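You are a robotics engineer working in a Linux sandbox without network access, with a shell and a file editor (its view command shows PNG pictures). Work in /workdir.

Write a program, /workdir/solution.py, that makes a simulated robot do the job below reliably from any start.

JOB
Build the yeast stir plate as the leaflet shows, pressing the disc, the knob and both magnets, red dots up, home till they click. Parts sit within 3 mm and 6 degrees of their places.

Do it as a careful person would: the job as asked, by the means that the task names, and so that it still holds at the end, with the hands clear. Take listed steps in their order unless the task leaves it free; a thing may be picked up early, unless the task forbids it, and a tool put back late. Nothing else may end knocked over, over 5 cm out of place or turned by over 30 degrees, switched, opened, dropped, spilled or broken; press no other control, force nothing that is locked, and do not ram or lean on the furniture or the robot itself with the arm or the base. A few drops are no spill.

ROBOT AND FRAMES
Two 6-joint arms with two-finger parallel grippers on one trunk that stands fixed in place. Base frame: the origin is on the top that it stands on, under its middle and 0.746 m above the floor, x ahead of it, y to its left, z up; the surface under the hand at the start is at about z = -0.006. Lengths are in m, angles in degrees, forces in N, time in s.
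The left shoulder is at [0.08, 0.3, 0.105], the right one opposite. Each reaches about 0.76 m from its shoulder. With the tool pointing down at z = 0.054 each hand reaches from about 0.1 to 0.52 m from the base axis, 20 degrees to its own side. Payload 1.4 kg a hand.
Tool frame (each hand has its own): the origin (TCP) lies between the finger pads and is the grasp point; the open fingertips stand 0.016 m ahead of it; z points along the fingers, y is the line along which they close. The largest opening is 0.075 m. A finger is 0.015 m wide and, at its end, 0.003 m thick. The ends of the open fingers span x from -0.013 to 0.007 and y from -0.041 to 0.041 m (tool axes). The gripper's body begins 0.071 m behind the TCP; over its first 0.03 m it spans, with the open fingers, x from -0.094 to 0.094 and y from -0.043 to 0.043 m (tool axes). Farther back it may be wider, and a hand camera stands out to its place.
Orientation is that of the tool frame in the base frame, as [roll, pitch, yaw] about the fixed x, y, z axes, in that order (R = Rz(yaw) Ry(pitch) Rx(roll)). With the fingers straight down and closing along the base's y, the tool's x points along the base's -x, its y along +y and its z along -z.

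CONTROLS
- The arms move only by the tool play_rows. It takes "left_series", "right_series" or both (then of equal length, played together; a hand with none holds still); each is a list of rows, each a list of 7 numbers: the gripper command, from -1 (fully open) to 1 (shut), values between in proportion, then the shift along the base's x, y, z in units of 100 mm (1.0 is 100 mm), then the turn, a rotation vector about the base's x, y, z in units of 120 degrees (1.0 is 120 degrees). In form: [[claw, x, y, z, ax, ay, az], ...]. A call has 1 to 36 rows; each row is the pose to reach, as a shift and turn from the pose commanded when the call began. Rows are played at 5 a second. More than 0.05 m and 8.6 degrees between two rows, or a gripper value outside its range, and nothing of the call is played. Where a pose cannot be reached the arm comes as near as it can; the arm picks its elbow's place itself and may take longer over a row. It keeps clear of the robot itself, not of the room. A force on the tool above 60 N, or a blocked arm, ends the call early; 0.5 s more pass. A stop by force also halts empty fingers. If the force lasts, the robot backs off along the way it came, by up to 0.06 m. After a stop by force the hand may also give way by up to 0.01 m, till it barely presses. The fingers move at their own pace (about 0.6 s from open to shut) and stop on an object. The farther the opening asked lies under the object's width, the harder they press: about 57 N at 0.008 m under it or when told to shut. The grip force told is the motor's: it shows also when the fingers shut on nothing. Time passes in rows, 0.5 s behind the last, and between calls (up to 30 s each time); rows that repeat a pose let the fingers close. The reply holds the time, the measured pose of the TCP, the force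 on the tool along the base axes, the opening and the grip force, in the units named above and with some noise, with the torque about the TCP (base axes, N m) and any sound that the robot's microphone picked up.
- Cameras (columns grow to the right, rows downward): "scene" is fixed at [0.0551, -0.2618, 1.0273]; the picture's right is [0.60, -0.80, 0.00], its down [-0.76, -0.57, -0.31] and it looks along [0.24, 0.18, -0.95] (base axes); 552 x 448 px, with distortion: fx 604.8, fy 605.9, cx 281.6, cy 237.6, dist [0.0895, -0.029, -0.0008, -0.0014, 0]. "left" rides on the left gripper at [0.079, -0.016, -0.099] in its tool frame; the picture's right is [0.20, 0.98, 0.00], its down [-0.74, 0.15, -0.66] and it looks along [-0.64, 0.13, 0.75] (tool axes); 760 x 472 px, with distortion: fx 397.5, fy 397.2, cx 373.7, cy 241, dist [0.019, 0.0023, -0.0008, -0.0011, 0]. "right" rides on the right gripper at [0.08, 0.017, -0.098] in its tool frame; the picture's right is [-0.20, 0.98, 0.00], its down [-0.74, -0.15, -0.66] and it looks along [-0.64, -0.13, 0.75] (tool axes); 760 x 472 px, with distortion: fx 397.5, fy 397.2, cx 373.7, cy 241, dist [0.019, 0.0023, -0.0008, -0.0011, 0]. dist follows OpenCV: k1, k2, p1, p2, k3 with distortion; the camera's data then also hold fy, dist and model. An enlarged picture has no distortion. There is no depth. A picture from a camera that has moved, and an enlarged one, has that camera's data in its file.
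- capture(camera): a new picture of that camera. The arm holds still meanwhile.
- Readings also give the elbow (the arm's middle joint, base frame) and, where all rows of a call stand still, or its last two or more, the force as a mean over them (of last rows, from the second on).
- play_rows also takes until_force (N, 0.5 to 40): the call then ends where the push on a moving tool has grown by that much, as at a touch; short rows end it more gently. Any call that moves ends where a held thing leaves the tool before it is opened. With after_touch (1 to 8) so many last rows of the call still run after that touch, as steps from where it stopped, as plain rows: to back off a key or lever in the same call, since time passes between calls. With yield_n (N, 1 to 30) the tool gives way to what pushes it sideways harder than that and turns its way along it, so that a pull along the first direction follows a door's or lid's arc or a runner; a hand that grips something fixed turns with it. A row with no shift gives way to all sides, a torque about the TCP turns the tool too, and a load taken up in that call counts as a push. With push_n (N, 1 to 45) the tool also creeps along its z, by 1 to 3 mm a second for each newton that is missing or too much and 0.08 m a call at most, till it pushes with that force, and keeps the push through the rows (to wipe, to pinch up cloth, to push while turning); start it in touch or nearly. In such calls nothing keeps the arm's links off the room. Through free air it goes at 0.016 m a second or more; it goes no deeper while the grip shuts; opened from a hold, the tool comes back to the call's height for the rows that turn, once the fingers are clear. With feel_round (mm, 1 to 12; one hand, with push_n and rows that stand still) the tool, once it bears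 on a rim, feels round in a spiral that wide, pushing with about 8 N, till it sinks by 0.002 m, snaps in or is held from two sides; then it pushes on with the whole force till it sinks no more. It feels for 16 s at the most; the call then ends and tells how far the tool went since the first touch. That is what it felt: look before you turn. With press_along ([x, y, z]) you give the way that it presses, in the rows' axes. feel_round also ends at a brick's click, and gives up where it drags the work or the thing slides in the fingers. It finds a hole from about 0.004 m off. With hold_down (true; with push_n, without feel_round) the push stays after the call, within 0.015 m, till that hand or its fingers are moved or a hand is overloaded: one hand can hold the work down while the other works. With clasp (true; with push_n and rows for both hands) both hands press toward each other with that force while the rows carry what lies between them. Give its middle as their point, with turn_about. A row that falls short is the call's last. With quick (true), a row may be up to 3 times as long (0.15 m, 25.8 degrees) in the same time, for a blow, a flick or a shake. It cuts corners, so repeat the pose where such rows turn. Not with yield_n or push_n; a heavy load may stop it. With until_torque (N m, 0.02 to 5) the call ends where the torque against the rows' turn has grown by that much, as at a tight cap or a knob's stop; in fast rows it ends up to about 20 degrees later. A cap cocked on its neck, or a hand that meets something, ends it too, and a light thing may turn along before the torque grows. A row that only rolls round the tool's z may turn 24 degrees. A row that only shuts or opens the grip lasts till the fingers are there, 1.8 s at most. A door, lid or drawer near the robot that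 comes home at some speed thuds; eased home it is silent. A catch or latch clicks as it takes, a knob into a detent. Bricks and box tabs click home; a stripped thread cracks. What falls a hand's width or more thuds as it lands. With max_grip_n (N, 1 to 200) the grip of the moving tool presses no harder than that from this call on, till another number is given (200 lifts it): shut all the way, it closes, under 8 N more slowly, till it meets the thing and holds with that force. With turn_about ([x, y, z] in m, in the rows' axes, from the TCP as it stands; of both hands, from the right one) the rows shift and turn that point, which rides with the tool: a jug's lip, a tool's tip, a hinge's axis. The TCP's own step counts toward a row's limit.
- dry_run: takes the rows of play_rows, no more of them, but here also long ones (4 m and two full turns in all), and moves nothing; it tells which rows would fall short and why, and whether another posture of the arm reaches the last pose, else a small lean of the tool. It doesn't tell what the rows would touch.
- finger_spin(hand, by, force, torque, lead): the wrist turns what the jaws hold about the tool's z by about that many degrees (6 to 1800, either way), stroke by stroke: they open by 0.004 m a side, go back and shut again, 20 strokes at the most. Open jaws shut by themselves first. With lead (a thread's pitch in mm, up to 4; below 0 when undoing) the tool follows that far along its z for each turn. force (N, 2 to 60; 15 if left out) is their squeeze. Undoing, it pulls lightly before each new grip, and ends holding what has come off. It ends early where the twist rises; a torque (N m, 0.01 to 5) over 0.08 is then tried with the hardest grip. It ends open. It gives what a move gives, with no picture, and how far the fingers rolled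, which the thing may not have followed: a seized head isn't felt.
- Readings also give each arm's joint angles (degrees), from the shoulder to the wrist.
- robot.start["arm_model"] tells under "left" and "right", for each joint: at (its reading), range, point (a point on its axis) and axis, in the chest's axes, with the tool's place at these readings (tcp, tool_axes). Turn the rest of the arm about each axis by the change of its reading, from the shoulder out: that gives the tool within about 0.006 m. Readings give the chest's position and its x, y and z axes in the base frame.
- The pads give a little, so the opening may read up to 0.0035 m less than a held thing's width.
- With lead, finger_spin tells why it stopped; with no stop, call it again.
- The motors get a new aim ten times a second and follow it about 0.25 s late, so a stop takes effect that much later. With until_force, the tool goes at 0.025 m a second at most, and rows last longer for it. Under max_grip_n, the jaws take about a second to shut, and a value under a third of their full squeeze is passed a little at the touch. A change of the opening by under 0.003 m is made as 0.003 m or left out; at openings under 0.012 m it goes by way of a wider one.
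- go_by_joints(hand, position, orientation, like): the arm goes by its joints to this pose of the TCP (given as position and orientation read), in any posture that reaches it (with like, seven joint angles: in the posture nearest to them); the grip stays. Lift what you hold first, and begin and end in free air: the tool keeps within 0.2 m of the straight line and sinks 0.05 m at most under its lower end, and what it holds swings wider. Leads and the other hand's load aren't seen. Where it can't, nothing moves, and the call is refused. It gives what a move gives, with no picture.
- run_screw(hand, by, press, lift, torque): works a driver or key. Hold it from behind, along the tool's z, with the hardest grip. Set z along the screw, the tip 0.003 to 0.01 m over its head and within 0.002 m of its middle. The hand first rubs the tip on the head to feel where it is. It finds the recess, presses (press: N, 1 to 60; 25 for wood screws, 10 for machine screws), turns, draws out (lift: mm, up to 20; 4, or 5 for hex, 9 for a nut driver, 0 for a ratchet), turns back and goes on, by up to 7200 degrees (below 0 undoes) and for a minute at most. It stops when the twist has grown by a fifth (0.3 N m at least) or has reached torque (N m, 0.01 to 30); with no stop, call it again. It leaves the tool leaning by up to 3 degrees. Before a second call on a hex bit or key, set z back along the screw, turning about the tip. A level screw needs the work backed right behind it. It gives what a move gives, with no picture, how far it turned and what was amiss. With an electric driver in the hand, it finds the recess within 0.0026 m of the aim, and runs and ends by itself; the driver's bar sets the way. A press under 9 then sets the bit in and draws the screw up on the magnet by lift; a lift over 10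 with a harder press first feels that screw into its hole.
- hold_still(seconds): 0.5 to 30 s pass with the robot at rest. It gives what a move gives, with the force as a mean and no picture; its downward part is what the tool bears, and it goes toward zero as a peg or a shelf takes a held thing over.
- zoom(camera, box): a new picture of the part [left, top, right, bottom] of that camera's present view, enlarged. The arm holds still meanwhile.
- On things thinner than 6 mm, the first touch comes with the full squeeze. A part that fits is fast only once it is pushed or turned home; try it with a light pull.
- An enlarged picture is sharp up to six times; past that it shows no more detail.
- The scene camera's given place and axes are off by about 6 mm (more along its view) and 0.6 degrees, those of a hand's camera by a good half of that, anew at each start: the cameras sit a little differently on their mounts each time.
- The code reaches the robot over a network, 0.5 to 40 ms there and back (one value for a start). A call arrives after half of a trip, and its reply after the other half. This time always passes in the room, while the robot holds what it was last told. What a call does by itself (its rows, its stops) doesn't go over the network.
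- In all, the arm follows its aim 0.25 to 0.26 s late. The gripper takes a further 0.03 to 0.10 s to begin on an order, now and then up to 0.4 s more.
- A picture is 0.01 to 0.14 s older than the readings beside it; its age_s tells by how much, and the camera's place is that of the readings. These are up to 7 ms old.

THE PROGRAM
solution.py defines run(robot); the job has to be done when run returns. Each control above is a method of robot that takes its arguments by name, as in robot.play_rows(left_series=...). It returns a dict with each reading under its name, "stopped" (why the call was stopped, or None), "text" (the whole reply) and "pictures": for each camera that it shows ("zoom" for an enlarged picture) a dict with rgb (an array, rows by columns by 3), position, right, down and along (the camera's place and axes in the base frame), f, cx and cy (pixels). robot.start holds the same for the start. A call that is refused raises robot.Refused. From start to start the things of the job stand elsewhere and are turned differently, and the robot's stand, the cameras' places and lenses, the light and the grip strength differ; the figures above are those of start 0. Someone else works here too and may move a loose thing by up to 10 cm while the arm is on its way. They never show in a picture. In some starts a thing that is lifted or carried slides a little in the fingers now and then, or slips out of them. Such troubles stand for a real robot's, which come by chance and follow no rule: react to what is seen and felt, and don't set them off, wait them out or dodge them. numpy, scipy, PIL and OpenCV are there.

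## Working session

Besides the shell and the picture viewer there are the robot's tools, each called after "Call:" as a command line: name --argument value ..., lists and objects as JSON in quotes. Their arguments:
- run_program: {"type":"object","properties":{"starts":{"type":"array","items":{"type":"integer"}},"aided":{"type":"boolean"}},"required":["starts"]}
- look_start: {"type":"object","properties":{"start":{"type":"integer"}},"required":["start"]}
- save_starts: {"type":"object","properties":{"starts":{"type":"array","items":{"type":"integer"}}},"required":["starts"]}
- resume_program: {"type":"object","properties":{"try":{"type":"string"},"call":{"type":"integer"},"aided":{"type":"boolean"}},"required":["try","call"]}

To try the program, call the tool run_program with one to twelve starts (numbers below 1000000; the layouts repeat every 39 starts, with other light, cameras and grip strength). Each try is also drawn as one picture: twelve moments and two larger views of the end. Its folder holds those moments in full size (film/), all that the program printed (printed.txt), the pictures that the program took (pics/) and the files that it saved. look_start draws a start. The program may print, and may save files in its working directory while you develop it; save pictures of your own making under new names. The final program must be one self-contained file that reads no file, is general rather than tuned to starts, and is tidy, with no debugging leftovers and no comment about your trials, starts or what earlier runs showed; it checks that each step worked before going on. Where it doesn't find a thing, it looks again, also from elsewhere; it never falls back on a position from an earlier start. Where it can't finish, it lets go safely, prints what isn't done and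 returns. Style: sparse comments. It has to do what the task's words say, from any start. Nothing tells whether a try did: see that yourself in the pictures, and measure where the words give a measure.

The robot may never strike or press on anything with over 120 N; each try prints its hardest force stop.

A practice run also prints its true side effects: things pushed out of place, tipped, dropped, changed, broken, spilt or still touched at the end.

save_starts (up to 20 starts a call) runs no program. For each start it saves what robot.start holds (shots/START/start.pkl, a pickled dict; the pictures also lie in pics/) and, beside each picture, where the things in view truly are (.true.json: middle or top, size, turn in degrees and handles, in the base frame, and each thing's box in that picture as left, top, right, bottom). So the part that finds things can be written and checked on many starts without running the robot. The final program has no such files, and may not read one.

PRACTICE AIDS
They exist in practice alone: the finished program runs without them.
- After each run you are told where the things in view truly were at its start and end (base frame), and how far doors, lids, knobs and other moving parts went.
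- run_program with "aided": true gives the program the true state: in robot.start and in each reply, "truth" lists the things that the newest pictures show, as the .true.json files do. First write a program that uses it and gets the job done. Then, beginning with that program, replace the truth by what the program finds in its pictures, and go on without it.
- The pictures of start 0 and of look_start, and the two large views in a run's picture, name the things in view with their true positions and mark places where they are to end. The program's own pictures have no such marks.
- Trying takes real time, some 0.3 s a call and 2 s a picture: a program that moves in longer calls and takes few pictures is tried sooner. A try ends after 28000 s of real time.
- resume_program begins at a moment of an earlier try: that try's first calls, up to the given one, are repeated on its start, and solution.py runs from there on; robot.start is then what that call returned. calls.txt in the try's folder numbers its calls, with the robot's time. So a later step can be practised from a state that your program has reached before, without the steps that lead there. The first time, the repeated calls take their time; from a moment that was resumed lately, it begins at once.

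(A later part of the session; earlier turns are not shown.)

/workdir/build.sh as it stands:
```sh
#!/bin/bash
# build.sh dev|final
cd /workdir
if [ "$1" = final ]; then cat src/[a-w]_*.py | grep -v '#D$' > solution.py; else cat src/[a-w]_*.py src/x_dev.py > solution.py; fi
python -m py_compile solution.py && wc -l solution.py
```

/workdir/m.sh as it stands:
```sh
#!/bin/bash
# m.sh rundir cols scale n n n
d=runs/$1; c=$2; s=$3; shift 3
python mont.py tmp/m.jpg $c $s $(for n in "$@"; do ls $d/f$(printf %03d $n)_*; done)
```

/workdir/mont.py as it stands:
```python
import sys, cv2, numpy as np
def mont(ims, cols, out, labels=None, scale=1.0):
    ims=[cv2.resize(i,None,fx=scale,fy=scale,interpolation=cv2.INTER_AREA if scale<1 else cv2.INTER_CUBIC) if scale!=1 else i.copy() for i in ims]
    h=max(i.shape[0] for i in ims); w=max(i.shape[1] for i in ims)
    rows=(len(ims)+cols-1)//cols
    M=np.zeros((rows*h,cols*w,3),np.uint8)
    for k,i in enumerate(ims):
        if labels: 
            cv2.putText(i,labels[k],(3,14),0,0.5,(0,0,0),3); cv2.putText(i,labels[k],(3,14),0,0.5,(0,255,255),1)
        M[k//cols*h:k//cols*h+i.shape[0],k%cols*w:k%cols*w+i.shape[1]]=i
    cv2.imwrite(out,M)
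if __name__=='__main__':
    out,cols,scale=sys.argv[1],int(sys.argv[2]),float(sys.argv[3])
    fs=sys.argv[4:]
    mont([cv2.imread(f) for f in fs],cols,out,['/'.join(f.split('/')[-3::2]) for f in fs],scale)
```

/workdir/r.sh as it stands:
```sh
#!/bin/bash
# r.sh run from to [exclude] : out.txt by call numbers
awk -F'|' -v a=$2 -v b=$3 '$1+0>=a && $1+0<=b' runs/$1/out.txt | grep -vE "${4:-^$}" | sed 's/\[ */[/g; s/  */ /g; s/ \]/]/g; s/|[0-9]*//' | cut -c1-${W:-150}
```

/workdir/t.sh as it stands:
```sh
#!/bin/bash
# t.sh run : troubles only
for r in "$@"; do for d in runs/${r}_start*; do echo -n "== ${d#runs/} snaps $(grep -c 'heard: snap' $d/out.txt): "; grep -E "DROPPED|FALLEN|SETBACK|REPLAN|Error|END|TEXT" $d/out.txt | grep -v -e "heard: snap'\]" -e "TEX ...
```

View /workdir/tmp/a2.jpg

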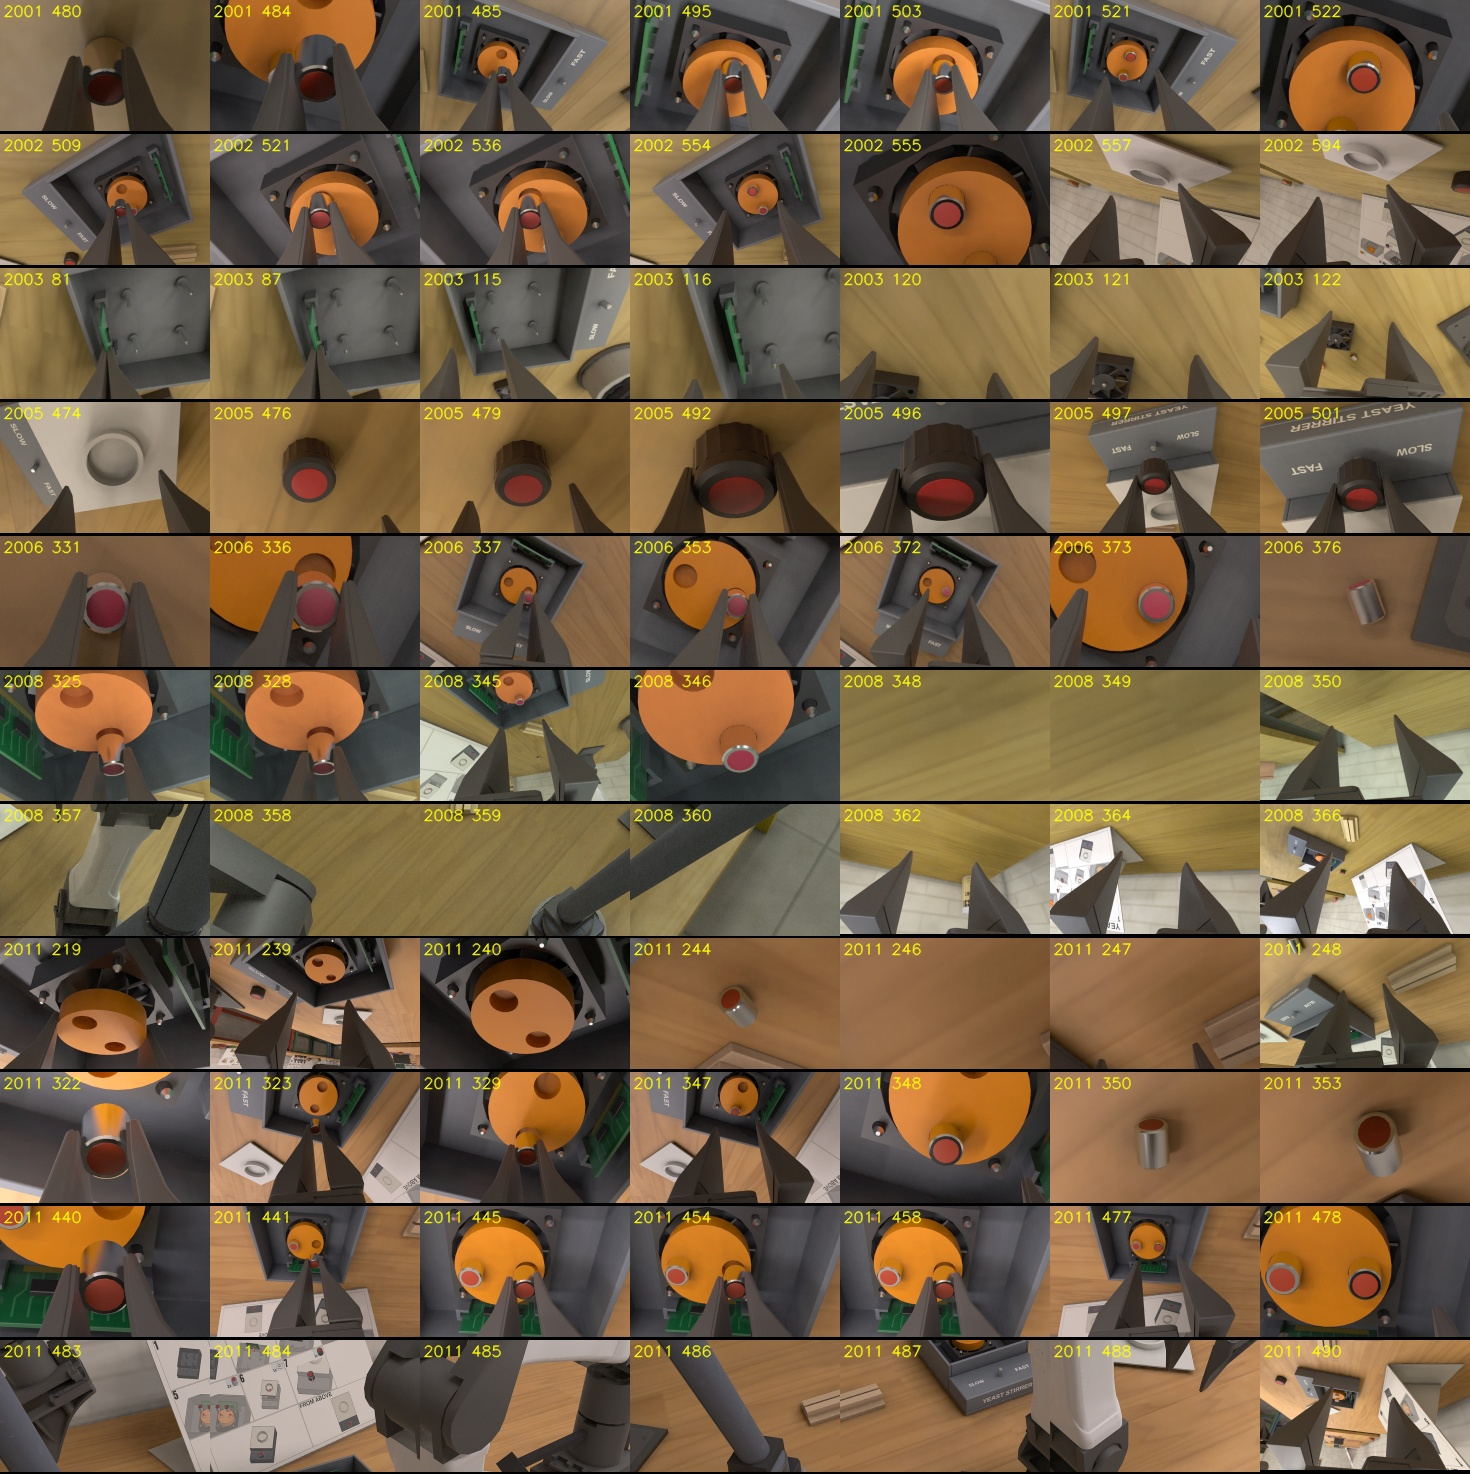

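View /workdir/tmp/a3.jpg

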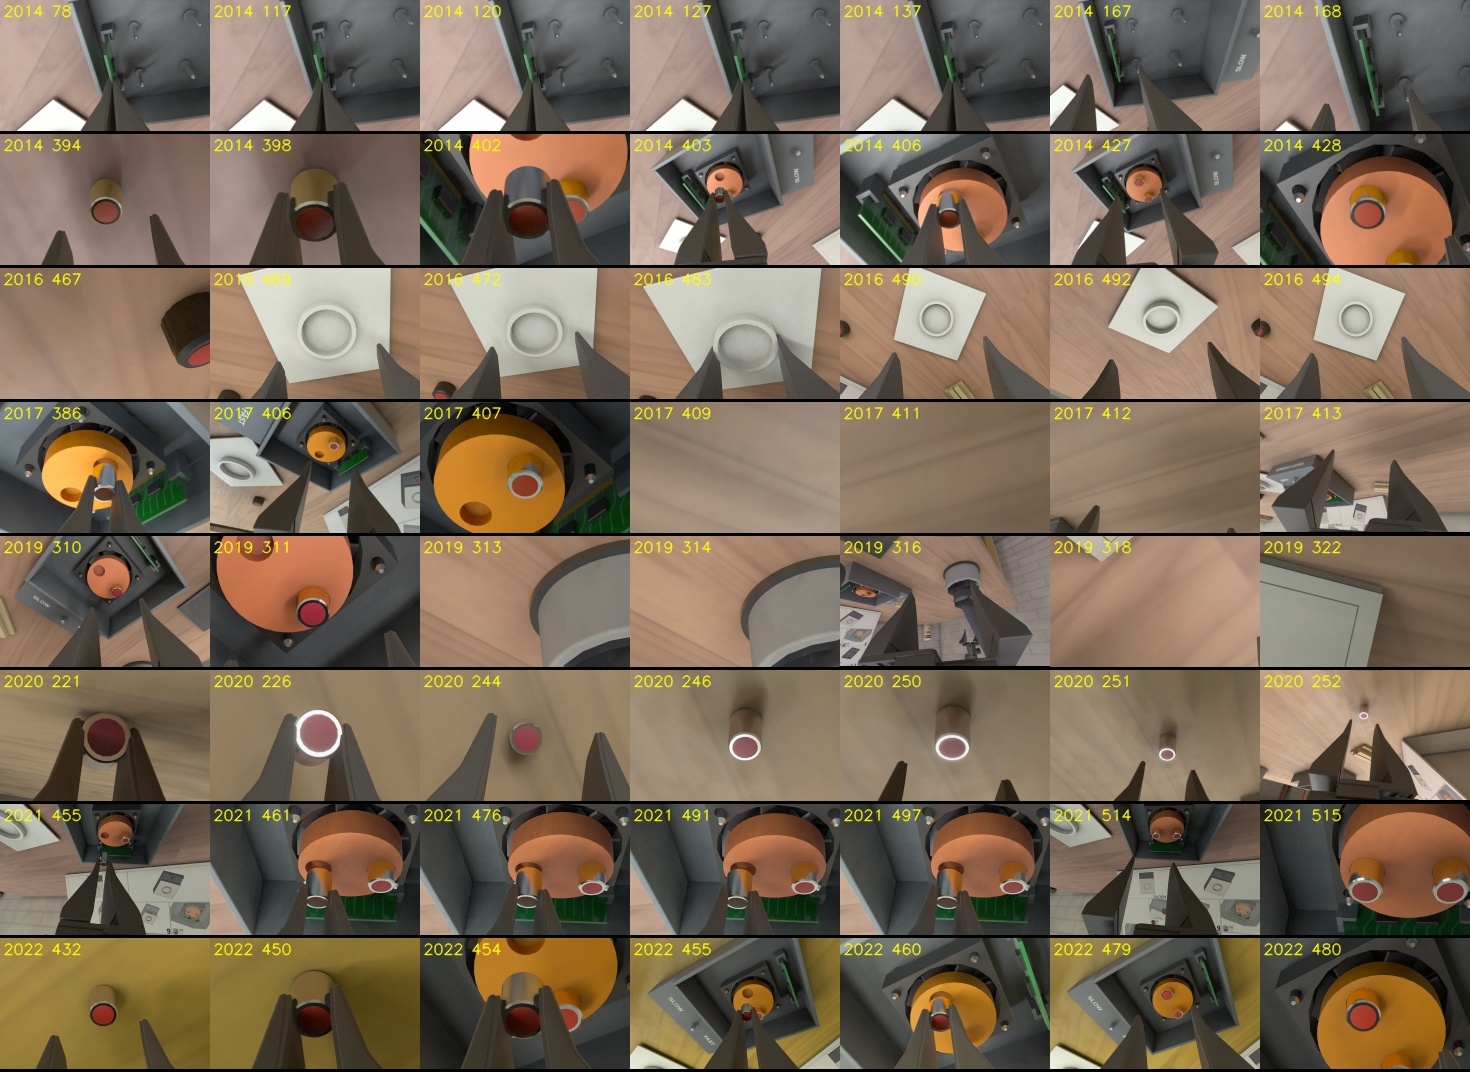

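```bash
cd /workdir && sed -n 112,170p runs/072_start3029/calls.txt | tr '\n' ';'; ./build.sh dev
```

```text
112 133.0 s play_rows;113 133.0 s zoom;114 133.3 s zoom;115 136.5 s play_rows;116 136.5 s zoom;117 136.7 s zoom;118 136.9 s capture;119 147.5 s play_rows;120 151.2 s play_rows;121 151.3 s zoom;122 152.4 s play_rows;123 153.7 s play_rows;124 153.7 s zoom;125 155.2 s play_rows;126 156.1 s play_rows;127 157.1 s play_rows;128 158.0 s play_rows;129 158.9 s play_rows;130 160.3 s play_rows;131 161.2 s play_rows;132 170.1 s play_rows;133 176.4 s play_rows;134 176.5 s zoom;135 176.5 s zoom;136 176.5 s zoom;137 176.6 s zoom;138 176.6 s zoom;139 176.6 s zoom;140 176.6 s zoom;141 176.7 s zoom;142 176.7 s zoom;143 189.9 s play_rows;144 191.5 s play_rows;145 191.5 s zoom;146 192.6 s play_rows;147 194.1 s play_rows;148 194.1 s zoom;149 195.6 s play_rows;150 196.6 s play_rows;151 197.5 s play_rows;152 198.4 s play_rows;153 199.4 s play_rows;154 200.7 s play_rows;155 201.6 s play_rows;156 210.5 s play_rows;157 212.6 s play_rows;158 212.6 s zoom;159 212.7 s zoom;160 212.7 s zoom;161 212.7 s zoom;162 212.8 s zoom;163 212.8 s zoom;164 212.8 s zoom;165 212.8 s zoom;166 212.9 s zoom;167 226.2 s play_rows;168 227.8 s play_rows;169 227.8 s zoom;170 228.9 s play_rows;2983 solution.py
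```

Call:
run_program --starts '[3029]' --aided true

```text
start 3029: the program ran to its end; ended at 689 s after 584 calls; force stops 0; side effects: none; picture: runs/073_start3029/film.png
truly, at the start (base frame, m): stir plate case middle [0.199, -0.053, 0.014], turned -74.0 degrees; speed board middle [0.287, 0.134, 0.013], turned -101.0 degrees; fan middle [0.084, 0.144, 0.001], turned -144.0 degrees; stir plate top middle [0.283, -0.249, 0.0], turned -179.0 degrees; magnet disc middle [0.28, 0.283, -0.004], turned -24.0 degrees; magnet middle [0.436, 0.06, -0.004], turned -139.0 degrees; magnet middle [0.35, 0.05, -0.004], turned 178.0 degrees; speed knob middle [0.314, -0.35, -0.001], turned -107.0 degrees; slotted block middle [0.287, 0.134, -0.002], turned -101.0 degrees; leaflet middle [0.609, -0.187, 0.124], turned -95.0 degrees; dried wort tub middle [0.759, 0.546, 0.064], turned -99.0 degrees
truly, at the end (base frame, m): stir plate case middle [0.214, 0.397, 0.014], turned 14.0 degrees; speed board middle [0.198, 0.463, 0.013], turned -166.0 degrees; fan middle [0.209, 0.42, 0.011], turned 13.0 degrees; stir plate top middle [0.209, 0.42, 0.041], turned -166.0 degrees; magnet disc middle [0.209, 0.42, 0.022], turned 13.0 degrees; speed knob middle [0.229, 0.336, 0.028], turned -131.0 degrees; slotted block middle [0.286, 0.135, -0.002], turned -101.0 degrees
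The stir plate is built.
```

```bash
cd /workdir && C=200 N=2500 ./t.sh 073; cat src/m_handle.py
```

```text
== 073_start3029 snaps 4: 178 SB case ?;252 TEXT ['the left upper arm leant on something, up to 16 N', 'heard: thud'];484 SB knob ?;584 END cpu 102.786;


# ---------------------------------------------------------------- handling

def search_pads(view, shape, T, scale, axes, blockers):
    """The best fit of a held shape that may have slid and swung far within the plane of the pads."""
    poses = [pose(T[:3, 3], rot(swing * DEG * axes[:, 1]) @ T[:3, :3]) for swing in range(-24, 25, 4)]
    shifts = level_shifts(13 * MM, MM, (0, -1.5 * MM, 1.5 * MM))[:, [0, 2, 1]] @ axes.T
    stiffness = leeway(np.array([2, 0.7, 6]), np.array([1, 10, 3]), axes=axes)
    fits = [fit_shape([view], shape, start, scale, stiffness, blockers, (1.5, 1, 0.6), T)
            for start in search_shape(view, shape, poses, scale, shifts, MM, blockers, 8)]
    return max(fits, key=lambda fit: fit.score * fit.count, default=Fit(T, scale))


class Handler:
    """Takes things, sets them down and puts them in, guided by the hand's camera."""

    def __init__(self, bench, plan, lookout):
        self.bench, self.world, self.plan, self.lookout = bench, bench.world, plan, lookout

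    def level(self, thing, T):
        """The pose of a thing of the table with the place and heading of T."""
        flat = T @ inv(resized(thing.rest, self.world.scale))
        return flat_pose(*flat[:3, 3], yaw_of(flat)) @ resized(thing.rest, self.world.scale)

    def pick(self, thing, move):
        arm, grip, root, rest = move.arm, move.grip, thing.root, thing.rest
        planned = target = thing.T @ grip.G
        arm.travel(above(target, HOVER), grip.wide + 12 * MM)
        for height in (18 * MM, 0):
            seen = self.level(root, self.lookout.check(arm, root))
            target = seen @ inv(root.T) @ thing.T @ grip.G
            shift, turn = gap(planned, target)
            dbg("  pick", thing.kind, shift / MM, turn / DEG)  #D
            if thing.rest is not rest or norm(shift) > 12 * MM or norm(turn) > 20 * DEG:
                raise Replan(f"the {thing.kind} has moved")
            if height:
                arm.set_opening(grip.wide)
            arm.settle(above(target, height), 0.5 * MM + height / 6)
        held, thing.lost_at = inv(arm.T) @ target @ inv(grip.G), thing.middle()
        arm.set_opening(0)
        dbg("  width", arm.width / MM, grip.width / MM, gap(arm.T, target)[0] / MM)  #D
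        if not arm.grips(grip.width):
            arm.set_opening(grip.wide)
            raise Setback(f"the {thing.kind} is not in the fingers")
        thing.ride(arm, squared(held, grip))
        arm.load, arm.grip, arm.misses = thing, grip, 0
        self.watch_load(arm, lifted=False)
        arm.rise(20 * MM, 5 * MM)
        arm.rise(HOVER - 20 * MM)
        arm.check_load()

    def watch_load(self, arm, view=None, lifted=True):
        """Measures how the held thing sits in the fingers. Once lifted, it can only have slid down or swung."""
        thing, tool, scale = arm.load, arm.T, self.world.scale
        view = view or self.bench.close_up(arm, thing.corners())
        about_pad = inv(tool @ pose(PAD)) @ thing.T
        shape = Shape(1).joined([(self.bench.body(thing), pose(about_pad[:3, :3].T @ about_pad[:3, 3] / scale))])
        guess = pose(apply(tool, PAD), thing.T[:3, :3])
        axes = np.column_stack([np.cross(tool[:3, 1], EZ), tool[:3, 1], EZ])
        square = tool @ squared(thing.offset, arm.grip) @ inv(thing.T) @ guess
        shifts, turns, steps = ([0.4, 0.4, 1], [0.7, 2.5, 2], (0 * EZ, -2.5 * EZ, -5 * EZ)) if lifted \
            else ([1.5, 0.7, 1], [0.7, 1, 2], (0 * EY, EY, -EY))
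        stiffness, blockers = leeway(np.array(shifts), np.array(turns), axes=axes), self.bench.blockers(view, thing)
        fits = [(fit_shape([view], shape, shifted(square, axes @ step * MM), scale, stiffness, blockers, reaches),
                 -0.1 * (step[2] < 0)) for step in steps for reaches in ((2.5, 1.2, 0.6), (1, 0.6))]
        fits.append((fit_shape([view], shape, guess, scale, 16 * stiffness, blockers, (1.2, 0.6)), 0.02 * lifted))
        fit = max(fits, key=lambda pair: pair[0].score + pair[1])[0]
        dbg_held(view, thing, shape, fit, guess, axes, blockers)  #D
        if fit.score < 0.65 and thing.kind != "magnet":
            slid = search_pads(view, shape, square, scale, axes, blockers)
            dbg_held(view, thing, shape, slid, guess, axes, blockers)  #D
            fit = slid if slid.score > max(fit.score + 0.15, 0.65) else fit
        if fit.score > 0.5:
            thing.offset = inv(tool) @ fit.T @ inv(guess) @ thing.T

    def release(self, arm):
        """Opens the fingers as far as there is room, and draws them off."""
        obstacles, arm.load = self.bench.obstacles(without=[arm.load]), None
        openings = np.minimum(arm.grip.width + np.array([18, 14, 10, 6]) * MM, OPEN)
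        opening = next((wide for wide in openings if arm.room(arm.joints, wide, obstacles) > 0), openings[-1])
        arm.relax(2 * MM)
        for _ in range(2):
            if arm.width < opening - 2 * MM:
                arm.set_opening(opening)
        before = arm.T  #D
        arm.rise(15 * MM, 6 * MM)
        dbg("  released", (opening - arm.grip.width) / MM, (arm.width - opening) / MM, gap(before, arm.T)[0] @ before[:3, :3] / MM)  #D
        arm.rise(HOVER - 15 * MM)

    def let_go(self, arm):
        """Sets what is held on a free place, or else on whatever is under it, by touch alone."""
        thing, move = arm.load, self.plan.setting_down(arm.load)
        if move:
            with suppress(Setback):
                arm.travel(shifted(move.goal @ inv(thing.offset), 30 * MM * EZ))
        depth = thing.corners()[:, 2].min() - self.world.table + 8 * MM
        if self.lower(arm, shifted(arm.T, -depth * EZ), 4 * MM) < 0:
            raise Setback(f"there is nothing to set the {thing.kind} on")
        thing.lose()
        self.release(arm)

    def put_down(self, arm, T, rest):
        thing = arm.load
        arm.travel(shifted(T @ inv(thing.offset), 30 * MM * EZ))
        self.watch_load(arm)
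        target = T @ inv(thing.offset)
        arm.settle(shifted(target, 6 * MM * EZ), 2 * MM)
        self.lower(arm, shifted(target, -3 * MM * EZ), 4 * MM)
        arm.check_load()
        thing.stand(thing.T, rest, 3, 5)
        thing.lost_at = thing.middle()
        self.release(arm)
        self.lookout.check(arm, thing)

    def draw(self, arm, target, slide):
        """Sets the tool down lightly at the target and draws it along; returns how far it went."""
        arm.settle(shifted(target, 10 * MM * EZ), 1.5 * MM)
        self.lower(arm, target, 4 * MM, mouth=-np.inf)
        start = arm.T
        shift, turn = gap(arm.read, shifted(arm.aim, -4 * MM * arm.stretch ** 2 * EZ))
        aims = [arm.aim_for(T) for T in [start] * 2 + stepped(start, shifted(start, slide), 4 * MM, DEG)]
        for first in range(0, len(aims), 3):
            shift[2] += 0.7 * max(target[2, 3] - arm.T[2, 3], 0)
            if arm.play([pose(aim[:3, 3] + shift, rot(turn) @ aim[:3, :3]) for aim in aims[first:first + 3]]):
                break
            dbg("    drag", gap(target, arm.T)[0] / MM, gap(target, arm.T)[1] / DEG, shift / MM, arm.force)  #D
        drawn = gap(start, arm.T)[0]
        arm.relax()
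        arm.rise(HOVER)
        return drawn

    def drag(self, thing, stroke):
        arm = stroke.arm
        arm.travel(shifted(stroke.start, 25 * MM * EZ), OPEN)
        planned, seen = thing.T, self.level(thing, self.lookout.check(arm, thing))
        if norm(gap(planned, seen)[0]) > 20 * MM:
            raise Replan(f"the {thing.kind} has moved")
        arm.set_opening(0)
        drawn = self.draw(arm, shifted(stroke.start, gap(planned, seen)[0]), stroke.shift)
        thing.stand(shifted(seen, drawn), thing.rest, 8, 15)
        arm.set_opening(OPEN)
        self.lookout.check(arm, thing)

    def rake(self, thing, stroke):
        arm = stroke.arm
        self.pick(self.bench.top, stroke)
        arm.travel(shifted(stroke.start, 25 * MM * EZ))
        arm.check_load()
        thing.stand(shifted(thing.T, self.draw(arm, stroke.start, stroke.shift)), thing.rest, 15, 15)

    def line_up(self, arm, base, base_pose, seat, height):
        """Brings the held part that high over its seat on the base; returns the base's pose as seen from there."""
        bench, part = self.bench, arm.load
        for _ in range(4):
            arm.settle(shifted(base_pose @ seat @ inv(part.offset), height * EZ), 0.45 * MM)
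            arm.check_load()
            view = bench.close_up(arm, np.vstack([part.corners(), part.corners(base_pose @ seat)]),
                                  (60 if part.kind == "top" else 20) * MM)
            self.watch_load(arm, view)
            blockers = bench.blockers(view, base)
            fit = fit_shape([view], bench.body(base), base_pose, self.world.scale,
                            leeway(np.array([1, 1, 0.5]), 0.3), blockers, (3, 1.5, 0.7))
            dbg_fit(bench, view, base, fit, blockers, gap(base_pose @ seat, fit.T @ seat)[0] / MM)  #D
            if fit.score > 0.55:
                base_pose = fit.T
            elif fit.score < 0.4 and not arm.misses:
                raise Setback(f"the {base.kind} is not clearly seen")
            shift, turn = gap(part.T, base_pose @ seat)
            dbg("  line", shift / MM, turn / DEG)  #D
            dbg_truth(bench, part.kind, False)  #D
            if norm(shift[:2]) < 0.7 * MM and norm(turn) < 1.2 * DEG:
                break
        return base_pose

    def lower(self, arm, target, firmly=6 * MM, mouth=np.inf):
        """Lowers the tool till it bears on something, with most care above the mouth; returns the way left."""
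        held_up, target = 0.0, pose(target[:3, 3], arm.T[:3, :3])
        while held_up < firmly * arm.stretch and arm.T[2, 3] > target[2, 3] - 3 * MM * arm.stretch:
            (shift, turn), before = gap(arm.T, target), arm.T[2, 3]
            step, gain = (1.2 * MM, 0.7) if -shift[2] > mouth else (2 * MM, 0.4 * (held_up < 3 * MM))
            arm.nudge(gain * shift * [1, 1, 0] - step * EZ, gain * turn)
            held_up = max(held_up + 0.9 * step - (before - arm.T[2, 3]), 0)
            dbg("    low", gap(target, arm.T)[0] / MM, held_up / MM, arm.force)  #D
        dbg("  lowered", gap(target, arm.T)[0] / MM, arm.force)  #D
        return arm.T[2, 3] - target[2, 3]

    def feel_round(self, arm, target, depth, lightly):
        """Rubs the part round, wider and then harder, till it sinks to that height over its seat."""
        centre, radius = arm.aim, 2 * MM
        for deeper in np.array([0, 0, 0, 0] if lightly else [0, 0, 0, 0, 0, 6, 6]) * MM:
            centre, visited = shifted(centre, -deeper * EZ), []
            for quarter in np.split(np.linspace(0, 2 * np.pi, 16), 4):
                arm.play([shifted(centre, radius * np.array([np.cos(a), np.sin(a), 0])) for a in quarter])
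                visited.append(gap(target, arm.T)[0])
                dbg("    feel", visited[-1] / MM, arm.force)  #D
                if visited[-1][2] < depth:
                    arm.nudge(gap(arm.aim, centre)[0] / 2)
                    return True
            centre = shifted(centre, -np.mean(visited, axis=0) * [1, 1, 0])
            radius += 1.3 * MM * (np.ptp(visited, axis=0)[:2].max() < 4.5 * MM)
        return False

    def press(self, arm, target, force, clicks):
        """Presses straight down, with that force at the most, till there are more clicks."""
        start = arm.T
        for _ in range(round(force / 2)):
            drift = gap(start, arm.T)[0][:2]
            gave_way = arm.T[2, 3] < target[2, 3] - (3 + force / 4) * MM * arm.stretch or norm(drift) > 12 * MM
            if self.bench.clicks > clicks or arm.force[2] > force or gave_way:
                break
            if arm.bear_on(np.append(np.clip(0.2 * arm.force[:2] - 100 * drift, -1, 1), -2.5)):
                break
            dbg("    press", gap(target, arm.T)[0] / MM, arm.force, gap(arm.read, arm.aim)[0] / MM, gap(arm.read, arm.aim)[1] / DEG)  #D

    def insert(self, arm, parent, goal, entry, force):
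        """Sets the held part into its place on the parent and presses it with that force."""
        bench, part, base = self.bench, arm.load, parent.root
        seat, entry = inv(base.T) @ parent.T @ resized(goal, self.world.scale), entry * MM * self.world.scale
        planned = base.T @ seat
        hover = shifted(planned @ inv(part.offset), (entry + 30 * MM) * EZ)
        if part is bench.top:  # held aside at first, it leaves half of the case in sight
            asides = [shifted(hover, side * MM * base.T[:3, 1] - 10 * MM * EZ) for side in (55, -55, 30, -30, 0)]
            hover = min(asides, key=lambda T: effort(arm, T, arm.width, bench.obstacles(), 0) > 2)
        arm.travel(hover)
        self.watch_load(arm)
        base_pose, clicks = self.lookout.check(arm, base), bench.clicks
        if norm(gap(planned, base_pose @ seat)[0]) > 15 * MM or norm(gap(planned, base_pose @ seat)[1]) > 10 * DEG:
            raise Replan(f"the {base.kind} has moved")
        mouth = entry - 3.3 * MM
        inside, swings = min(mouth, 8 * MM), part is bench.board  # pushed hard on one end, it turns in the fingers
        for along in (0, 0.9, -0.9, 1.8, -1.8, 2.9, -2.9) if swings else (0, 0, 0):
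            aimed = seat @ pose(along * MM * EX)
            base_pose = self.line_up(arm, base, base_pose, aimed, entry + 3 * MM)
            target = shifted(arm.T, gap(part.T, base_pose @ aimed)[0])
            left = self.lower(arm, target, mouth=mouth)
            if left > inside and bench.clicks == clicks and self.feel_round(arm, target, left - 2 * MM, swings):
                left = self.lower(arm, pose([*arm.T[:2, 3], target[2, 3]]))
            if left < inside or bench.clicks > clicks:
                break
            arm.relax()
        else:
            raise Setback(f"the {part.kind} does not go in")
        self.press(arm, target, force, clicks)
        part.ride(parent, goal)
        self.release(arm)
        part.clicked = bench.clicks > clicks

    def push_home(self, part, move):
        """Presses a part that sits in its seat with the shut fingertips."""
        arm, clicks = move.arm, self.bench.clicks
        arm.travel(shifted(part.T @ move.grip.G, HOVER * EZ), 0)
        target = self.lookout.check(arm, part.root) @ inv(part.root.T) @ part.T @ move.grip.G
        arm.settle(shifted(target, 4 * MM * EZ))
        self.lower(arm, target)
        self.press(arm, target, 48 if SEATS[part.kind].clicks else 12, clicks)
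        arm.relax()
        arm.rise(HOVER)
        part.clicked = self.bench.clicks > clicks

    def inspect(self, arm, part):
        """Measures how far the part stands out of its seat; None if it isn't seen there."""
        bench, scale = self.bench, self.world.scale
        arm.set_opening(max(arm.width, 45 * MM))
        home = self.lookout.check(arm, bench.case) @ inv(bench.case.T) @ part.T
        view = bench.close_up(arm, part.corners(home), 12 * MM)
        blockers = bench.blockers(view, part)
        dbg_dump(part.kind, view, home, scale, blockers)  #D
        play = 3.5 * DEG * (part is bench.board)
        starts = [shifted(home, h * MM * EZ) for h in (0, 4, 8)]
        starts += [home @ spin(lean, EX) for lean in (-play, play) if play]
        fits = [fit_shape([view], part.shape, T, scale, leeway(np.array([0.5, 0.5, 3]), np.array([1, 1, 3])), blockers,
                          (2.5, 1.2, 0.7)) for T in starts]
        fit = max(fits, key=lambda f: f.score + 0.1 * (f is fits[0]))
        shift, turn = gap(home, fit.T)
        dbg("  SEATED", part.kind, shift / MM, turn / DEG, part.clicked)  #D
        dbg_truth(bench, part.kind, False)  #D
        if not bench.convincing(view, part, fit, blockers, 0.1):
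            return None
        if part is bench.fan or part is bench.disc:
            part.offset = part.offset @ flat_pose(*(shift @ home[:3, :3])[:2] / scale, 0, turn[2])
        return max(shift[2], norm(shift[:2])) + max(norm(turn[:2]) - play, 0) * np.ptp(part.shape.corners[:, 0]) / 2
```

```bash
cd /workdir && W=190 ./r.sh 073_start3029 100 300 "  low|  press|  held|  feel|  line" | head -120
```

```text
100 width 55.8 56.761 [-0.21 -0.33 0.17]
103 between 70.0 [-39.48 -9.29 20.97 78.18 -0.4 -0.35]
104 arrived left [-1.64 -0.05 2.09] [-0.22 -0.24 0.01]
106 fit f047 case 0.86 n181 1.0
109 fit f049 case 0.89 n252 [0.22 -0. -0.15]
109 TRUTH fan(-0.4,0.4 z37.0 yaw0 tilt0)
132 released 18.0 -0.061 [-0.32 0.88 -13.17]
135 fit f050 case 0.74 n485 1.0
136 SEATED fan [0.15 -0.12 0.44] [-0.06 -0.18 0.15] False
136 TRUTH fan(0.6,0.2 z10.6 yaw0 tilt0)
136 fit f051 fan 0.92 n241 0.773
136 FIT disc left 1.032 -0.0
136 between 70.0 [-39.47 -9.29 20.94 78.21 -0.4 -0.35]
137 arrived left [-0.16 0.14 0.37] [-0.05 0.21 -0.24]
138 fit f052 disc 0.99 n174 1.0
138 pick disc [-1.59 0.59 0.67] [0. 0. 0.02]
141 fit f053 disc 0.99 n174 1.0
141 pick disc [-1.43 0.67 0.77] [0. 0. 0.02]
149 width 44.3 45.341 [-0.73 0.63 0.14]
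152 between 70.0 [-39.43 -9.29 20.81 78.34 -0.4 -0.36]
153 arrived left [0.23 -0.55 3.06] [-0.26 -0.09 -0.12]
155 fit f056 case 0.80 n437 1.0
159 fit f058 case 0.74 n324 [-0.01 0.1 0.07]
159 TRUTH disc(-0.4,0.4 z37.1 yaw0 tilt0)
164 TEXT ['heard: snap']
173 released 18.0 -8.741 [-0.59 0.86 -7.83]
176 fit f059 case 0.30 n260 1.0
176 fit f060 case 0.29 n236 1.0
176 fit f061 case 0.31 n231 1.0
177 fit f062 case 0.32 n276 1.0
177 fit f063 case 0.30 n235 1.0
177 fit f064 case 0.33 n243 1.0
178 register left
178 fit f065 case 0.32 n274 1.0
178 fit f066 case 0.32 n260 1.0
178 fit f067 case 0.33 n244 1.0
178 fit f068 knob 0.79 n69 0.934
178 magnet f069 [0.34 0.06] k 20 0.57 rival 0.52 lying 0.57 up 0.28
178 fit f070 case 0.24 n204 0.794
178 fit f071 case 0.24 n204 0.794
178 state s=0.945 z=-8.5 case?(-6,5,1) top(1,8,2) fan(-6,6,1) block(-7,8,1) board(-6,6,-179) disc(-6,6,1) knob(3,7,-0) magnet(-6,12,2) magnet(-7,14,22)
178 SETBACK the case is not where it was
181 arrived left [2.87 4.07 -3.1] [0.59 -0.06 0.05]
190 register scene
190 fit f072 case 0.12 n137 0.0
190 fit f073 case 0.13 n151 0.0
190 fit f074 case 0.12 n119 0.0
190 fit f075 top 0.97 n313 1.0
190 fit f076 block 0.87 n208 0.0
190 fit f077 knob 0.87 n129 1.0
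190 magnet f078 [0.43 0.07] k 22 0.90 rival 0.76 lying 0.90 up 0.37
190 magnet f079 [0.34 0.06] k 18 0.90 rival 0.84 lying 0.90 up 0.31
190 fit f080 case 0.25 n164 1.0
190 fit f081 case 0.25 n164 1.0
190 state s=0.945 z=-8.5 case?(-23,-439,-67) top(0,8,2) fan(-2,-456,23) block(-7,8,1) board(36,-487,113) disc(-2,-456,-67) knob(3,7,0) magnet(-5,12,1) magnet(-7,11,12)
199 register scene
199 fit f082 case 0.12 n141 0.0
199 fit f083 case 0.13 n147 0.0
199 fit f084 case 0.13 n131 0.0
199 fit f085 top 0.97 n313 1.0
199 fit f086 block 0.88 n208 0.0
199 fit f087 knob 0.87 n129 1.0
199 magnet f088 [0.43 0.07] k 22 0.90 rival 0.76 lying 0.90 up 0.38
199 magnet f089 [0.34 0.06] k 18 0.90 rival 0.84 lying 0.90 up 0.31
199 fit f090 case 0.32 n137 1.0
199 fit f091 case 0.32 n137 1.0
199 state s=0.945 z=-8.5 case?(-23,-439,-67) top(0,8,2) fan(-2,-456,23) block(-7,8,1) board(36,-487,113) disc(-2,-456,-67) knob(3,7,0) magnet(-5,12,1) magnet(-6,11,8)
199 between 70.0 [-39.37 -9.39 20.83 78.43 -0.41 -0.29]
200 arrived left [-2.69 0.72 -3.62] [-0.28 1.22 0.15]
201 register left
201 fit f092 case 0.21 n205 1.0
201 fit f093 case 0.21 n205 1.0
201 fit f094 case 0.26 n209 0.75
201 fit f095 case 0.26 n209 0.75
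201 state s=0.945 z=-8.5 case?(-124,-410,-45) top(0,8,2) fan(-111,-424,-45) block(-7,8,1) board(-86,-450,135) disc(-107,-423,-45) knob(3,7,0) magnet(-5,12,1) magnet(-6,11,8)
201 between 70.0 [-39.37 -9.39 20.83 78.43 -0.41 -0.29]
202 arrived left [-4.07 3.18 -6.54] [0.62 1.81 -0.06]
203 register left
203 magnet f096 [0.43 0.07] k 14 0.42 rival 0.42 lying 0.42 up 0.23
203 fit f097 case 0.28 n207 1.0
203 fit f098 case 0.28 n207 1.0
203 fit f099 case 0.23 n204 0.719
203 fit f100 case 0.23 n204 0.719
203 fit f101 case 0.21 n199 1.0
203 fit f102 case 0.21 n199 1.0
203 magnet f103 [0.56 0.22] k 25 0.52 rival 0.00 lying 0.52 up 0.46
203 state s=0.945 z=-8.5 case?(-138,-252,-9) top(0,8,2) fan(-134,-256,-9) block(-7,8,1) board(-128,-266,171) disc(-130,-257,-9) knob(3,7,0) magnet?(-5,12,1) magnet(-6,11,8)
203 between 70.0 [-39.37 -9.39 20.83 78.43 -0.41 -0.29]
204 arrived left [-2.3 2.55 -7.34] [1.54 1.12 0.14]
205 register left
205 fit f104 case 0.07 n57 0.4
205 fit f105 case 0.11 n98 0.375
205 fit f106 case 0.08 n55 0.4
205 fit f107 top 0.32 n104 0.267
205 fit f108 top 0.38 n103 0.0
205 fit f109 knob 0.23 n31 0.0
205 fit f110 knob 0.23 n31 0.0
205 magnet f111 [0.34 0.06] k 15 0.42 rival 0.37 lying 0.42 up 0.21
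205 fit f112 case 0.30 n231 1.0
205 fit f113 case 0.29 n191 1.0
205 fit f114 case 0.29 n191 1.0
205 fit f115 case 0.22 n210 1.0
205 fit f116 case 0.22 n210 1.0
205 fit f117 top 0.25 n58 1.0
205 fit f118 top 0.25 n58 1.0
205 fit f119 top 0.22 n67 0.652
205 fit f120 top 0.22 n67 0.652
205 fit f121 knob 0.34 n47 0.846
205 fit f122 knob 0.32 n44 0.784
205 fit f123 knob 0.32 n44 0.784
205 fit f124 knob 0.25 n35 0.847
205 fit f125 knob 0.25 n35 0.847
205 magnet f126 [0.43 -0.06] k 23 0.46 rival 0.00 lying 0.46 up 0.38
205 magnet f127 [0.41 -0.05] k 36 0.45 rival 0.38 lying 0.44 up 0.45
205 magnet f128 [0.43 -0.06] k 23 0.46 rival 0.00 lying 0.46 up 0.38
205 magnet f129 [0.41 -0.05] k 36 0.45 rival 0.38 lying 0.44 up 0.45
205 state s=0.945 z=-8.5 case?(-37,-116,25) top?(0,8,2) fan(-37,-107,25) block(-7,8,1) board(-37,-92,-155) disc(-34,-111,26) knob?(3,7,0) magnet?(-5,12,1) magnet?(-6,11,8)
206 arrived left [1.9 4.66 -3.23] [0.6 -0.08 -0.38]
206 between 70.0 [40.22 -8.43 21.18 76.85 -0.38 0.63]
207 arrived right [-0.56 -0.75 -0.35] [0.09 0.02 -0.2]
```

View /workdir/runs/073_start3029/film.png

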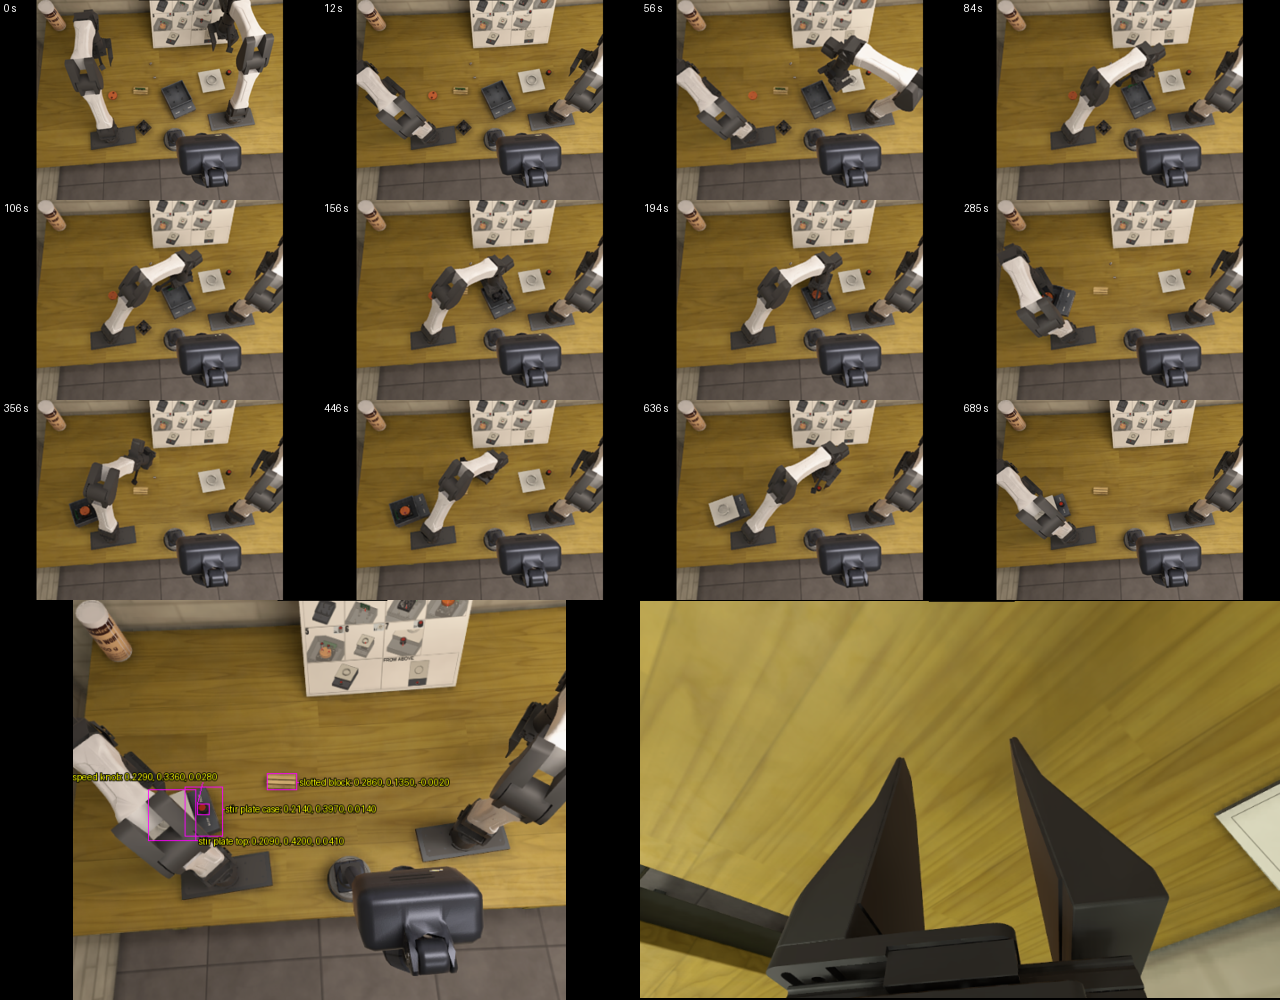

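```bash
cd /workdir && grep -l "leant" runs/*/out.txt | tr '\n' ' '; echo; grep -H "leant" runs/0[4-7]*/out.txt | cut -c1-200 | tail -20
```

```text
runs/028_start13/out.txt runs/035_start41/out.txt runs/046_start25/out.txt runs/073_start3029/out.txt 
runs/046_start25/out.txt:440|542   TEXT ['the left forearm leant on something, up to 10 N']
runs/073_start3029/out.txt:252|328   TEXT ['the left upper arm leant on something, up to 16 N', 'heard: thud']
```

```bash
cd /workdir && W=200 ./r.sh 073_start3029 149 176 | head -50; W=200 ./r.sh 073_start3029 245 256 | head; ./m.sh 073_start3029 4 0.9 56 57 58 59 62 65 92 97; echo; grep -h "released" runs/0[5-7]*/out.txt | awk '{b=int($4-0.5); h[b]++} END {for (k in h) print k, h[k]}' | sort -n; grep -H "released" runs/0[4-7]*/out.txt | awk '$4<-2' | cut -c1-140
```

```text
149 width 44.3 45.341 [-0.73 0.63 0.14]
150 held f054 disc 0.99 n153 [-0.64 -0.14 0.17] [0.46 0.18 -0.05]
152 between 70.0 [-39.43 -9.29 20.81 78.34 -0.4 -0.36]
153 arrived left [0.23 -0.55 3.06] [-0.26 -0.09 -0.12]
154 held f055 disc 0.97 n150 [-0.14 0.22 -0.31] [-0.01 -0.04 -0.]
155 fit f056 case 0.80 n437 1.0
159 held f057 disc 0.98 n152 [0.1 -0.05 0.49] [0. -0.01 0.08]
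159 fit f058 case 0.74 n324 [-0.01 0.1 0.07]
159 line [0.03 -0.17 -8.07] [0.03 0.02 0.21]
159 TRUTH disc(-0.4,0.4 z37.1 yaw0 tilt0)
160 low [0.75 0.58 6.61] 0.0 [-3.5 6.8 -2.1]
161 low [-0.29 -0.74 5.58] 0.049 [-0.8 1.6 0.]
162 low [0.28 -1.03 4.75] 0.292 [0.5 -2. 0.8]
163 low [-0.24 0.68 2.03] 0.0 [0.6 -2.9 1.1]
164 TEXT ['heard: snap']
164 low [-0.61 -0.11 0.84] 0.0 [1.3 -0.9 0.4]
165 low [-0.12 -0.1 0.13] 1.096 [1. -2.4 3.]
166 low [-0.04 0. 0.1] 2.861 [0.7 -2.3 2.2]
167 low [0.16 0.1 -0.08] 4.488 [-1.6 -0.2 2.3]
168 low [0.35 0.1 -0.08] 6.289 [-0.4 -1.6 3.2]
169 low [0.63 0.31 -0.41] 7.757 [0.2 -1.7 5.6]
169 lowered [0.63 0.31 -0.41] [0.2 -1.7 5.6]
173 released 18.0 -8.741 [-0.59 0.86 -7.83]
176 fit f059 case 0.30 n260 1.0
176 fit f060 case 0.29 n236 1.0
176 fit f061 case 0.31 n231 1.0
245 arrived right [-1.2 0.39 0.42] [-0.02 -0.24 0.15]
246 register right
246 fit f195 top 0.97 n175 1.0
246 fit f196 knob 0.85 n92 0.0
246 state s=0.945 z=-8.7 case?(-22,-439,-66) top(0,8,2) fan(-1,-455,24) block(-7,8,1) board(36,-486,114) disc(-1,-454,-66) knob(3,7,-0) magnet(-5,12,1) magnet(-6,10,2)
247 arrived right [0.41 -0.85 -0.04] [-0.24 -0.3 0.12]
247 between 70.0 [-40.08 -9.17 21.08 77.7 -0.02 -0.2]
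248 arrived left [2.91 5.43 -6.31] [2.15 -0.08 0.21]
249 register left
249 fit f197 block 0.10 n22 0.0

-9 1
-1 34
0 1131
runs/073_start3029/out.txt:173|210   released 18.0 -8.741 [-0.59  0.86 -7.83]
```

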